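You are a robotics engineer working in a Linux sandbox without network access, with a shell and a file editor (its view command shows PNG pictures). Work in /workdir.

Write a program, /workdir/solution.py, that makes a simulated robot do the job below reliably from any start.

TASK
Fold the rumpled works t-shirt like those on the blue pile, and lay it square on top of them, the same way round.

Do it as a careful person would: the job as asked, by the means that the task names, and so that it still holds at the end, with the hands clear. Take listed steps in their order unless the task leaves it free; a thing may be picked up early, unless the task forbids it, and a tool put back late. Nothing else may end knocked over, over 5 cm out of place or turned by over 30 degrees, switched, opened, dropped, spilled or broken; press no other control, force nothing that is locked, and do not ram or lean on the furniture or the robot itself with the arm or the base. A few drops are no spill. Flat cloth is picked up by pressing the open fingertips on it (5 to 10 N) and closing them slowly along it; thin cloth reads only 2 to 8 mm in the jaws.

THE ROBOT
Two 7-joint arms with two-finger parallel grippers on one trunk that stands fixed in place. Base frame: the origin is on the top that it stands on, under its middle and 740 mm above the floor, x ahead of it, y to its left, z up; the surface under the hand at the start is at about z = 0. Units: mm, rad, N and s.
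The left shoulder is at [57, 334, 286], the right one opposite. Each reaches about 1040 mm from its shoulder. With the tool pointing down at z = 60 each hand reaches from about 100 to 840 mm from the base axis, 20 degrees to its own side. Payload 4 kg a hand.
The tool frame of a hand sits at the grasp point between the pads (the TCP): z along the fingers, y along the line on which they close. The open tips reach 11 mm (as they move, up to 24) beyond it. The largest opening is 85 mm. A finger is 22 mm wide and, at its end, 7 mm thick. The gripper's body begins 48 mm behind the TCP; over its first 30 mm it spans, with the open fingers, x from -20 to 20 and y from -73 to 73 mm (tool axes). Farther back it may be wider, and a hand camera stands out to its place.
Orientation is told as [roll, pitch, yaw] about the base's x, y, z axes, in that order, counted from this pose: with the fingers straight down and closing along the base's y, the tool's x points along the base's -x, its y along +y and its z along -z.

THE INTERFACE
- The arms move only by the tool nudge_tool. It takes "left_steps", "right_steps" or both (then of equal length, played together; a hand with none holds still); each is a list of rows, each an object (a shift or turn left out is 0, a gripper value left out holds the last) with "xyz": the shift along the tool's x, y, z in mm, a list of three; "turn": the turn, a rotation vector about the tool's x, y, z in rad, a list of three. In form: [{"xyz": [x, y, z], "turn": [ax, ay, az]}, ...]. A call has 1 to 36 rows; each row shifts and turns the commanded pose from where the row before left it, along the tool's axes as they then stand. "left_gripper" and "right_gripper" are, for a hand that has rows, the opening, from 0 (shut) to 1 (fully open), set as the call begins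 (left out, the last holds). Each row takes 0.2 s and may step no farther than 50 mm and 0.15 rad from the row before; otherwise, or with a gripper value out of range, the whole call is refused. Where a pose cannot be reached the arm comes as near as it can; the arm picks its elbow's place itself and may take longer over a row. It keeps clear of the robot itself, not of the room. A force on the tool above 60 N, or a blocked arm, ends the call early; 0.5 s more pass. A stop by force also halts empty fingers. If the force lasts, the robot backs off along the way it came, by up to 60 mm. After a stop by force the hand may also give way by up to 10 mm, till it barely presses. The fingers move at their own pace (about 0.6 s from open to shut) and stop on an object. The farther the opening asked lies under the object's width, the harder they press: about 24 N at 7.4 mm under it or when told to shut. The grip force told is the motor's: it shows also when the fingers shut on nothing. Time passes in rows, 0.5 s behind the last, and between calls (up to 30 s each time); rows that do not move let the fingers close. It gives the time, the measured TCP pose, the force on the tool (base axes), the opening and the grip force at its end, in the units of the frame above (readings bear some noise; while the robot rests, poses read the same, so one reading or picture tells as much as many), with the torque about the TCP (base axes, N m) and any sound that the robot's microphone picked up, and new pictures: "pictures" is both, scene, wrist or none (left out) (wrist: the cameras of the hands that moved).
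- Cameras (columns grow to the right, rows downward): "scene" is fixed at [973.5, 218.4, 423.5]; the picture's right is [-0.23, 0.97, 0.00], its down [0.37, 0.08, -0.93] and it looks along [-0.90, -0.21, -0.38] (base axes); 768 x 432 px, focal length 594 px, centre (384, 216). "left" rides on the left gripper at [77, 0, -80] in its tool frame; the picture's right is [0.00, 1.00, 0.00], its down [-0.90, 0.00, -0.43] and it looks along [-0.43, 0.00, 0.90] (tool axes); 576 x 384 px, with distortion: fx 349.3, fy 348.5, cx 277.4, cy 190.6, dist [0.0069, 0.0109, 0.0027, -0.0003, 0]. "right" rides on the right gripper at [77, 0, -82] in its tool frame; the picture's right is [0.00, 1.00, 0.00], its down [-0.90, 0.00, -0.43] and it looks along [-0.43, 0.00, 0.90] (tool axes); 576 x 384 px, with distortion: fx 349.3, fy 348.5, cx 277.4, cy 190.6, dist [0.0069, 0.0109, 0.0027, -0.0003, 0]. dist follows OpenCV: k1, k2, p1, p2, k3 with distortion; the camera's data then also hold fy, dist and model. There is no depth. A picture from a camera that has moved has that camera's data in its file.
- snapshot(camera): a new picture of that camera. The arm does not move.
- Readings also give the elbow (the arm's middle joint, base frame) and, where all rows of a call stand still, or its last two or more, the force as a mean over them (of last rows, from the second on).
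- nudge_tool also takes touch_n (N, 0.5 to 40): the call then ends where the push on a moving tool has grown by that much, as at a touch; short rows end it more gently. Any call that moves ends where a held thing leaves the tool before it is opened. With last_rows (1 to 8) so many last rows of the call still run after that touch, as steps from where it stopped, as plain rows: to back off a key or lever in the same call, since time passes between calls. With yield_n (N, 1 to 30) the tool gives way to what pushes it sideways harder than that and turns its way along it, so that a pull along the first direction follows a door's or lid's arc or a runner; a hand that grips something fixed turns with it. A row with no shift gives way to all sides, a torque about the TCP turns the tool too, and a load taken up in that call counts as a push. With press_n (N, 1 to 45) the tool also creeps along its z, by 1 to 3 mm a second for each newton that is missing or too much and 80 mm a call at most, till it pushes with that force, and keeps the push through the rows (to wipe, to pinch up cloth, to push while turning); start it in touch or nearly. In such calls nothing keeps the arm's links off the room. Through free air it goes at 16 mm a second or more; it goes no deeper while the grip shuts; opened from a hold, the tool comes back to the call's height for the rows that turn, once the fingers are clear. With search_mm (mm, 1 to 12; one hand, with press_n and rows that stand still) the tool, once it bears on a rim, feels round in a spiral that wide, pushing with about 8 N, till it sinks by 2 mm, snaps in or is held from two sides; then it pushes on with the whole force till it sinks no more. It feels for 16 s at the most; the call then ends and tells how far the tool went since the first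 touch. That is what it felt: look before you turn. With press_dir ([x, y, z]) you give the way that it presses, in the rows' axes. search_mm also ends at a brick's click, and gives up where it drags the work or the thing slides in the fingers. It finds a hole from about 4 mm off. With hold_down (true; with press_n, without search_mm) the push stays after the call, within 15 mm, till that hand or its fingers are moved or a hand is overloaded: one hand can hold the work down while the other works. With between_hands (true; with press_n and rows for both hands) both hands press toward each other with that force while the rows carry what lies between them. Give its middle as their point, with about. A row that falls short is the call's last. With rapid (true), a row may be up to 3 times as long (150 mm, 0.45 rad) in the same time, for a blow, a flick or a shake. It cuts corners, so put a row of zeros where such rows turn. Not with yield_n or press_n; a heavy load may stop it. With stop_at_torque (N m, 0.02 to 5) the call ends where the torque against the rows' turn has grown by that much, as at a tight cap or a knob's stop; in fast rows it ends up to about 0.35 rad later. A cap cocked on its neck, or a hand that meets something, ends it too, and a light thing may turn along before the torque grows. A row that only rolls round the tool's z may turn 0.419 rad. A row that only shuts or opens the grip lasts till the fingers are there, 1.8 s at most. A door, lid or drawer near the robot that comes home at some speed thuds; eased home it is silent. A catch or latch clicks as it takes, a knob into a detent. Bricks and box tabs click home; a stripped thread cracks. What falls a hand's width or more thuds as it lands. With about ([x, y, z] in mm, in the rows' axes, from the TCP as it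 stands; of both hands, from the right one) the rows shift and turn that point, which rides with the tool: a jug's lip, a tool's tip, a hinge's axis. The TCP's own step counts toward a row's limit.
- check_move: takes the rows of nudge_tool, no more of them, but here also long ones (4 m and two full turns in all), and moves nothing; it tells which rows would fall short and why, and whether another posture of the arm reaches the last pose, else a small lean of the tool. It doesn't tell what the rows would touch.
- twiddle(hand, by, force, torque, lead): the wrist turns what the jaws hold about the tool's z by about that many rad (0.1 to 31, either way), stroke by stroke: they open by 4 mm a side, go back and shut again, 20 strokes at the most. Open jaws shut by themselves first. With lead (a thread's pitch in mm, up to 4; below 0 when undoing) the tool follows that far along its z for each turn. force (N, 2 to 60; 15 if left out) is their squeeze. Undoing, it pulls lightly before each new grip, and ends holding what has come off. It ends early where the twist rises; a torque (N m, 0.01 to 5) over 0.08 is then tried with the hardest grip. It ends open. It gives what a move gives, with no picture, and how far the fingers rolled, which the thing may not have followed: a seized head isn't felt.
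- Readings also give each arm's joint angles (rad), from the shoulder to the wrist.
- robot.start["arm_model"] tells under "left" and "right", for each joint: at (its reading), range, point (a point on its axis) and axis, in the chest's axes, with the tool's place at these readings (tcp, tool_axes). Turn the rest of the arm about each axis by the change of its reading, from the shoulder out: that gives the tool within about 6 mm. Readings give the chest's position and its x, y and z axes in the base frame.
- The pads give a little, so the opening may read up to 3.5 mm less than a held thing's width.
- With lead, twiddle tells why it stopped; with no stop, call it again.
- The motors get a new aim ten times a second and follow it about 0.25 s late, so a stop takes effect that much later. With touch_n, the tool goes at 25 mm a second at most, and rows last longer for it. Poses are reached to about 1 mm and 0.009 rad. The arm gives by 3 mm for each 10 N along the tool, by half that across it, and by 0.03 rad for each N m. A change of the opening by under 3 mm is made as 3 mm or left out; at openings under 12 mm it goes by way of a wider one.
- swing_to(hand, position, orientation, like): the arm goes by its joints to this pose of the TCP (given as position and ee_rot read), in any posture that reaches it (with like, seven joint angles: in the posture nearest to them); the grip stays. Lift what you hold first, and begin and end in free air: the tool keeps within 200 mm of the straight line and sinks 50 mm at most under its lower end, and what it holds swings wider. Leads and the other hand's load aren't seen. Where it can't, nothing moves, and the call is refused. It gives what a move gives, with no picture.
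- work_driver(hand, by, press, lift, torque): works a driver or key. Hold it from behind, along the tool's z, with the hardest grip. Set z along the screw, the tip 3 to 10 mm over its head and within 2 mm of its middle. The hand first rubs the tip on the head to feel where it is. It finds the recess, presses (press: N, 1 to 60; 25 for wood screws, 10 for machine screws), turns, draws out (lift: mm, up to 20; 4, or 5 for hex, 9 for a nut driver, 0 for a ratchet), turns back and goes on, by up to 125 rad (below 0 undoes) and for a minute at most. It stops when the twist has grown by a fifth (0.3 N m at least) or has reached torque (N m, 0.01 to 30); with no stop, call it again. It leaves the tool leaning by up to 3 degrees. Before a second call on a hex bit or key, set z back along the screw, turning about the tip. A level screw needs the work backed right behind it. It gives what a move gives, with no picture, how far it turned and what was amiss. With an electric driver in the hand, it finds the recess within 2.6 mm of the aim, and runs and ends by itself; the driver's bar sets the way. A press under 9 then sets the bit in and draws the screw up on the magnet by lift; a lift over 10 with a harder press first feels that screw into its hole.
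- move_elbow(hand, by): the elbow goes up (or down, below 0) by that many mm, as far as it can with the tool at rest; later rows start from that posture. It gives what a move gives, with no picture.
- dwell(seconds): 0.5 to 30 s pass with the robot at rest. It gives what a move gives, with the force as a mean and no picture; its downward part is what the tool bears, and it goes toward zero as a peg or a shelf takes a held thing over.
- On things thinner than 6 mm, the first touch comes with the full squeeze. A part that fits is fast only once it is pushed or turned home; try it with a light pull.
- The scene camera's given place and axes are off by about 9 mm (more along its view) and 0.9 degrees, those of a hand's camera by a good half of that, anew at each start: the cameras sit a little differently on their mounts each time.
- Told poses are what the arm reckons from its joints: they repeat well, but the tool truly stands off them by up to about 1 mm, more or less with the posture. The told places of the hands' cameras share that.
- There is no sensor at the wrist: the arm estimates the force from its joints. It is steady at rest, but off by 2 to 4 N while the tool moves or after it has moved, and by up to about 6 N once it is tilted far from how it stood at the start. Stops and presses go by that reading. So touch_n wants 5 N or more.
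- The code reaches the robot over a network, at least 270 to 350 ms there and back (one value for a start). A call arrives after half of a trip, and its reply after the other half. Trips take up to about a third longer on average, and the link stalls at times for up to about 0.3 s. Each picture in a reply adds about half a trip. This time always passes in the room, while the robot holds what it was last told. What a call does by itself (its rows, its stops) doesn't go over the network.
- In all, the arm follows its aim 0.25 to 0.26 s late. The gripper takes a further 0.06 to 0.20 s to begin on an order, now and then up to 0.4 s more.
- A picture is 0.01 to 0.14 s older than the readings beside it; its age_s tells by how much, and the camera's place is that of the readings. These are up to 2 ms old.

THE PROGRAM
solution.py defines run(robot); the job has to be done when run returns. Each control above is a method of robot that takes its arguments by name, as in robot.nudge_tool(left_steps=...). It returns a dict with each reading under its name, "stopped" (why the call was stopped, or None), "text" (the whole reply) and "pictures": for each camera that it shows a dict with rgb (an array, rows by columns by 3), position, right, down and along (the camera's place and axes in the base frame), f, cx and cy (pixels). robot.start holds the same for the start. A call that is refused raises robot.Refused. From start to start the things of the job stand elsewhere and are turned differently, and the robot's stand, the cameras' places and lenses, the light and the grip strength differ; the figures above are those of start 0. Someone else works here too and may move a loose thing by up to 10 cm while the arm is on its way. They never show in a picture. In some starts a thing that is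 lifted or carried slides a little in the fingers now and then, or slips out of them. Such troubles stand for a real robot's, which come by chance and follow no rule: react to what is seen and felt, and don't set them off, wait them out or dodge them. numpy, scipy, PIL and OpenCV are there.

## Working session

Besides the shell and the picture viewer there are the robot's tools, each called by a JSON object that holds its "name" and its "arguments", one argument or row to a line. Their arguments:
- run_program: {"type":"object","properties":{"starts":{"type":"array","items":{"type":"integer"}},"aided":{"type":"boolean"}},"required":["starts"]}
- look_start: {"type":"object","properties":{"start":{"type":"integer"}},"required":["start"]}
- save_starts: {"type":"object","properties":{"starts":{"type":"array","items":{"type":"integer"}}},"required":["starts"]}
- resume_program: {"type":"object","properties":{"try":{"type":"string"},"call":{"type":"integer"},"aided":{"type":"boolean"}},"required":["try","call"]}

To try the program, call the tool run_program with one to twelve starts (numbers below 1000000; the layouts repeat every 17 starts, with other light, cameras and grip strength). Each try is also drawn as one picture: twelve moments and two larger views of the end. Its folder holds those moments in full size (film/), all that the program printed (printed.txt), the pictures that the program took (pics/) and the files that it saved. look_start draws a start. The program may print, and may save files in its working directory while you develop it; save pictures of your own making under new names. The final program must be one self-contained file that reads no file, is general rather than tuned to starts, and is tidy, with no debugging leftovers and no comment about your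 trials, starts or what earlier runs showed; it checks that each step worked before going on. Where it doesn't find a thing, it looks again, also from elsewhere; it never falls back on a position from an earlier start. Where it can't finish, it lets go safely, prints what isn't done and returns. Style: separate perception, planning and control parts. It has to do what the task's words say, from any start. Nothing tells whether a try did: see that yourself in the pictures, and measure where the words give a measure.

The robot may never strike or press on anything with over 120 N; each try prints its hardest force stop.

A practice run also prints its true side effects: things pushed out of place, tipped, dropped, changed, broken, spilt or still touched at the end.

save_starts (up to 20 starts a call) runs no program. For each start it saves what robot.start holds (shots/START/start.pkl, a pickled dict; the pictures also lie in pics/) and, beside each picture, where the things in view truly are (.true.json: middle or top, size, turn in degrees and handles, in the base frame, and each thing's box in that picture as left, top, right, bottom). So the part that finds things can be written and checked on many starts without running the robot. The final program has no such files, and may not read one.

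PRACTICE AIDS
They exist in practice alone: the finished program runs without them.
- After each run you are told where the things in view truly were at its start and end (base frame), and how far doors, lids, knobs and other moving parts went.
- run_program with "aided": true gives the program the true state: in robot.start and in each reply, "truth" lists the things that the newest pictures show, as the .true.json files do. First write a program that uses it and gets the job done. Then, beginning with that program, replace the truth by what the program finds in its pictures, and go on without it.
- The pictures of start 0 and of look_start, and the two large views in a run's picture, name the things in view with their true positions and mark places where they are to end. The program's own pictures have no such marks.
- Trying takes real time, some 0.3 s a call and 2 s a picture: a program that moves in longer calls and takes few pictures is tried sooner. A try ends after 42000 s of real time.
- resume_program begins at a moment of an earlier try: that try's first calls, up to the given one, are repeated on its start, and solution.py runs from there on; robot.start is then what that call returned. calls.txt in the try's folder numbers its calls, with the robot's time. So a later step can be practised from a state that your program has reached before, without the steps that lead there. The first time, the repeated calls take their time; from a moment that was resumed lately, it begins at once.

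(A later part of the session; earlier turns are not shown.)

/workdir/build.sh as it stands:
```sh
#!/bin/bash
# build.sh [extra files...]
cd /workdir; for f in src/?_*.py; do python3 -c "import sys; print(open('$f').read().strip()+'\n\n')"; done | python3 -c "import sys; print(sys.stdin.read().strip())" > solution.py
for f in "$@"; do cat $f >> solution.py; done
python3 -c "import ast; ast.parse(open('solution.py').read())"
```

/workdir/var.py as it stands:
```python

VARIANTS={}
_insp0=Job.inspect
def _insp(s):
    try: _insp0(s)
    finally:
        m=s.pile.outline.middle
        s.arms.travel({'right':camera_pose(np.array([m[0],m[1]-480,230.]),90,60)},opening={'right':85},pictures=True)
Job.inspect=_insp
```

{"name": "run_program", "arguments": {
  "starts": [408,409,410,411,412,413,414,415,416,417,418,419]
}}

```text
start 408: the program ran to its end; ended at 236 s after 82 calls; force stops 0; side effects: none; picture: runs/058_start408/film.png
truly, at the start (base frame, mm): works t-shirt middle [460.0, 43.0, 12.0], its own corners (two of the hem, then the upper outer ends) [[426.0, 261.0, 2.0], [362.0, -232.0, 2.0], [508.0, 23.0, 34.0], [608.0, 26.0, 28.0]], the middle of its top edge [281.0, 155.0, 2.0], 37% lying open; folded works t-shirt middle [476.0, 524.0, 29.0], turned 91.0 degrees; folded works t-shirt middle [459.0, 519.0, 9.0], turned 89.0 degrees
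truly, at the end (base frame, mm): works t-shirt middle [486.0, 524.0, 50.0], its own corners (two of the hem, then the upper outer ends) [[353.0, 515.0, 41.0], [332.0, 592.0, 47.0], [440.0, 487.0, 44.0], [448.0, 569.0, 51.0]], the middle of its top edge [304.0, 514.0, 41.0], 28% lying open
Done: the shirt lies folded on the pile.

start 409: the program ran to its end; ended at 240 s after 82 calls; force stops 0; side effects: none; picture: runs/058_start409/film.png
truly, at the start (base frame, mm): works t-shirt middle [313.0, 13.0, 12.0], its own corners (two of the hem, then the upper outer ends) [[217.0, 211.0, 2.0], [298.0, -279.0, 2.0], [364.0, 7.0, 34.0], [459.0, 39.0, 28.0]], the middle of its top edge [109.0, 68.0, 2.0], 37% lying open; folded works t-shirt middle [376.0, 474.0, 29.0], turned 91.0 degrees; folded works t-shirt middle [359.0, 469.0, 9.0], turned 89.0 degrees
truly, at the end (base frame, mm): works t-shirt middle [394.0, 470.0, 50.0], its own corners (two of the hem, then the upper outer ends) [[256.0, 466.0, 41.0], [256.0, 527.0, 41.0], [371.0, 447.0, 41.0], [320.0, 488.0, 44.0]], the middle of its top edge [207.0, 478.0, 41.0], 28% lying open
Done: the shirt lies folded on the pile.

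start 410: the program ran to its end; ended at 259 s after 89 calls; force stops 0; side effects: none; picture: runs/058_start410/film.png
truly, at the start (base frame, mm): works t-shirt middle [434.0, -26.0, 12.0], its own corners (two of the hem, then the upper outer ends) [[326.0, 166.0, 2.0], [437.0, -319.0, 2.0], [486.0, -29.0, 34.0], [579.0, 8.0, 28.0]], the middle of its top edge [227.0, 16.0, 2.0], 37% lying open; folded works t-shirt middle [477.0, 424.0, 29.0], turned 91.0 degrees; folded works t-shirt middle [459.0, 419.0, 9.0], turned 89.0 degrees
truly, at the end (base frame, mm): works t-shirt middle [490.0, 425.0, 51.0], its own corners (two of the hem, then the upper outer ends) [[353.0, 418.0, 41.0], [337.0, 467.0, 41.0], [462.0, 380.0, 40.0], [434.0, 456.0, 44.0]], the middle of its top edge [304.0, 429.0, 41.0], 28% lying open
Done: the shirt lies folded on the pile.

start 411: the program ran to its end; ended at 234 s after 82 calls; force stops 0; side effects: none; picture: runs/058_start411/film.png
truly, at the start (base frame, mm): works t-shirt middle [476.0, -84.0, 12.0], its own corners (two of the hem, then the upper outer ends) [[431.0, 132.0, 2.0], [390.0, -364.0, 2.0], [524.0, -102.0, 34.0], [624.0, -95.0, 28.0]], the middle of its top edge [292.0, 20.0, 2.0], 37% lying open; folded works t-shirt middle [477.0, 374.0, 29.0], turned 91.0 degrees; folded works t-shirt middle [459.0, 369.0, 9.0], turned 89.0 degrees
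truly, at the end (base frame, mm): works t-shirt middle [490.0, 372.0, 50.0], its own corners (two of the hem, then the upper outer ends) [[356.0, 357.0, 45.0], [340.0, 432.0, 41.0], [459.0, 337.0, 44.0], [444.0, 397.0, 45.0]], the middle of its top edge [304.0, 368.0, 41.0], 28% lying open
Done: the shirt lies folded on the pile.

start 412: the program ran to its end; ended at 249 s after 85 calls; force stops 0; side effects: none; picture: runs/058_start412/film.png
truly, at the start (base frame, mm): works t-shirt middle [325.0, -102.0, 12.0], its own corners (two of the hem, then the upper outer ends) [[245.0, 103.0, 2.0], [288.0, -393.0, 2.0], [376.0, -112.0, 34.0], [473.0, -88.0, 28.0]], the middle of its top edge [126.0, -32.0, 2.0], 37% lying open; folded works t-shirt middle [377.0, 374.0, 29.0], turned 91.0 degrees; folded works t-shirt middle [359.0, 369.0, 9.0], turned 89.0 degrees
truly, at the end (base frame, mm): works t-shirt middle [390.0, 368.0, 50.0], its own corners (two of the hem, then the upper outer ends) [[248.0, 374.0, 41.0], [231.0, 443.0, 41.0], [358.0, 335.0, 40.0], [336.0, 378.0, 46.0]], the middle of its top edge [205.0, 367.0, 41.0], 29% lying open
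Done: the shirt lies folded on the pile.

start 413: the program ran to its end; ended at 243 s after 82 calls; force stops 0; side effects: none; picture: runs/058_start413/film.png
truly, at the start (base frame, mm): works t-shirt middle [457.0, 116.0, 12.0], its own corners (two of the hem, then the upper outer ends) [[390.0, 326.0, 2.0], [401.0, -171.0, 2.0], [507.0, 103.0, 34.0], [606.0, 121.0, 28.0]], the middle of its top edge [263.0, 200.0, 2.0], 37% lying open; folded works t-shirt middle [477.0, 524.0, 29.0], turned 91.0 degrees; folded works t-shirt middle [459.0, 519.0, 9.0], turned 89.0 degrees
truly, at the end (base frame, mm): works t-shirt middle [487.0, 522.0, 50.0], its own corners (two of the hem, then the upper outer ends) [[352.0, 503.0, 41.0], [338.0, 574.0, 41.0], [442.0, 478.0, 40.0], [444.0, 560.0, 44.0]], the middle of its top edge [299.0, 518.0, 41.0], 29% lying open
Done: the shirt lies folded on the pile.

start 414: the program ran to its end; ended at 240 s after 82 calls; force stops 0; side effects: none; picture: runs/058_start414/film.png
truly, at the start (base frame, mm): works t-shirt middle [427.0, -88.0, 12.0], its own corners (two of the hem, then the upper outer ends) [[368.0, 124.0, 2.0], [360.0, -373.0, 2.0], [477.0, -103.0, 34.0], [576.0, -89.0, 28.0]], the middle of its top edge [237.0, 3.0, 2.0], 37% lying open; folded works t-shirt middle [477.0, 374.0, 29.0], turned 91.0 degrees; folded works t-shirt middle [459.0, 369.0, 9.0], turned 89.0 degrees
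truly, at the end (base frame, mm): works t-shirt middle [491.0, 375.0, 50.0], its own corners (two of the hem, then the upper outer ends) [[353.0, 384.0, 41.0], [335.0, 442.0, 41.0], [459.0, 327.0, 40.0], [448.0, 435.0, 44.0]], the middle of its top edge [303.0, 365.0, 41.0], 29% lying open
Done: the shirt lies folded on the pile.

start 415: the program ran to its end; ended at 238 s after 82 calls; force stops 0; side effects: none; picture: runs/058_start415/film.png
truly, at the start (base frame, mm): works t-shirt middle [316.0, -66.0, 12.0], its own corners (two of the hem, then the upper outer ends) [[233.0, 138.0, 2.0], [282.0, -357.0, 2.0], [366.0, -75.0, 34.0], [463.0, -50.0, 28.0]], the middle of its top edge [116.0, 2.0, 2.0], 37% lying open; folded works t-shirt middle [377.0, 374.0, 29.0], turned 91.0 degrees; folded works t-shirt middle [359.0, 369.0, 9.0], turned 89.0 degrees
truly, at the end (base frame, mm): works t-shirt middle [388.0, 376.0, 50.0], its own corners (two of the hem, then the upper outer ends) [[257.0, 382.0, 41.0], [242.0, 415.0, 41.0], [341.0, 331.0, 45.0], [345.0, 406.0, 45.0]], the middle of its top edge [195.0, 372.0, 41.0], 28% lying open
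Done: the shirt lies folded on the pile.

start 416: the program ran to its end; ended at 239 s after 86 calls; force stops 0; side effects: none; picture: runs/058_start416/film.png
truly, at the start (base frame, mm): works t-shirt middle [492.0, -51.0, 12.0], its own corners (two of the hem, then the upper outer ends) [[408.0, 153.0, 2.0], [459.0, -342.0, 2.0], [542.0, -60.0, 34.0], [639.0, -34.0, 28.0]], the middle of its top edge [292.0, 17.0, 2.0], 36% lying open; folded works t-shirt middle [477.0, 424.0, 29.0], turned 91.0 degrees; folded works t-shirt middle [459.0, 419.0, 9.0], turned 89.0 degrees
truly, at the end (base frame, mm): works t-shirt middle [497.0, 419.0, 50.0], its own corners (two of the hem, then the upper outer ends) [[387.0, 440.0, 41.0], [343.0, 486.0, 41.0], [467.0, 404.0, 40.0], [457.0, 423.0, 45.0]], the middle of its top edge [307.0, 431.0, 41.0], 29% lying open
Not done: the shirt is not neatly folded on the pile; the shirt lies on the pile, but cloth sticks out of its right edge.

start 417: the program ran to its end; ended at 245 s after 79 calls; force stops 0; side effects: none; picture: runs/058_start417/film.png
truly, at the start (base frame, mm): works t-shirt middle [366.0, 43.0, 12.0], its own corners (two of the hem, then the upper outer ends) [[263.0, 238.0, 2.0], [362.0, -250.0, 2.0], [418.0, 39.0, 34.0], [512.0, 74.0, 28.0]], the middle of its top edge [161.0, 91.0, 2.0], 37% lying open; folded works t-shirt middle [376.0, 524.0, 29.0], turned 91.0 degrees; folded works t-shirt middle [359.0, 519.0, 9.0], turned 89.0 degrees
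truly, at the end (base frame, mm): works t-shirt middle [388.0, 524.0, 50.0], its own corners (two of the hem, then the upper outer ends) [[248.0, 535.0, 41.0], [240.0, 578.0, 41.0], [354.0, 479.0, 40.0], [341.0, 567.0, 45.0]], the middle of its top edge [203.0, 518.0, 41.0], 28% lying open
Done: the shirt lies folded on the pile.

start 418: the program ran to its end; ended at 270 s after 89 calls; force stops 0; side effects: none; picture: runs/058_start418/film.png
truly, at the start (base frame, mm): works t-shirt middle [426.0, 56.0, 12.0], its own corners (two of the hem, then the upper outer ends) [[377.0, 271.0, 2.0], [346.0, -226.0, 2.0], [475.0, 39.0, 34.0], [575.0, 49.0, 28.0]], the middle of its top edge [240.0, 155.0, 2.0], 36% lying open; folded works t-shirt middle [477.0, 524.0, 29.0], turned 91.0 degrees; folded works t-shirt middle [459.0, 519.0, 9.0], turned 89.0 degrees
truly, at the end (base frame, mm): works t-shirt middle [488.0, 525.0, 51.0], its own corners (two of the hem, then the upper outer ends) [[360.0, 532.0, 41.0], [341.0, 559.0, 41.0], [451.0, 480.0, 40.0], [416.0, 545.0, 44.0]], the middle of its top edge [301.0, 534.0, 41.0], 27% lying open
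Done: the shirt lies folded on the pile.

start 419: the program ran to its end; ended at 231 s after 82 calls; force stops 0; side effects: none; picture: runs/058_start419/film.png
truly, at the start (base frame, mm): works t-shirt middle [353.0, -70.0, 12.0], its own corners (two of the hem, then the upper outer ends) [[312.0, 146.0, 2.0], [261.0, -349.0, 2.0], [400.0, -89.0, 34.0], [500.0, -84.0, 28.0]], the middle of its top edge [170.0, 36.0, 2.0], 37% lying open; folded works t-shirt middle [377.0, 374.0, 29.0], turned 91.0 degrees; folded works t-shirt middle [359.0, 369.0, 9.0], turned 89.0 degrees
truly, at the end (base frame, mm): works t-shirt middle [389.0, 375.0, 50.0], its own corners (two of the hem, then the upper outer ends) [[245.0, 379.0, 41.0], [242.0, 420.0, 41.0], [350.0, 347.0, 40.0], [347.0, 396.0, 45.0]], the middle of its top edge [198.0, 374.0, 41.0], 28% lying open
Done: the shirt lies folded on the pile.
```

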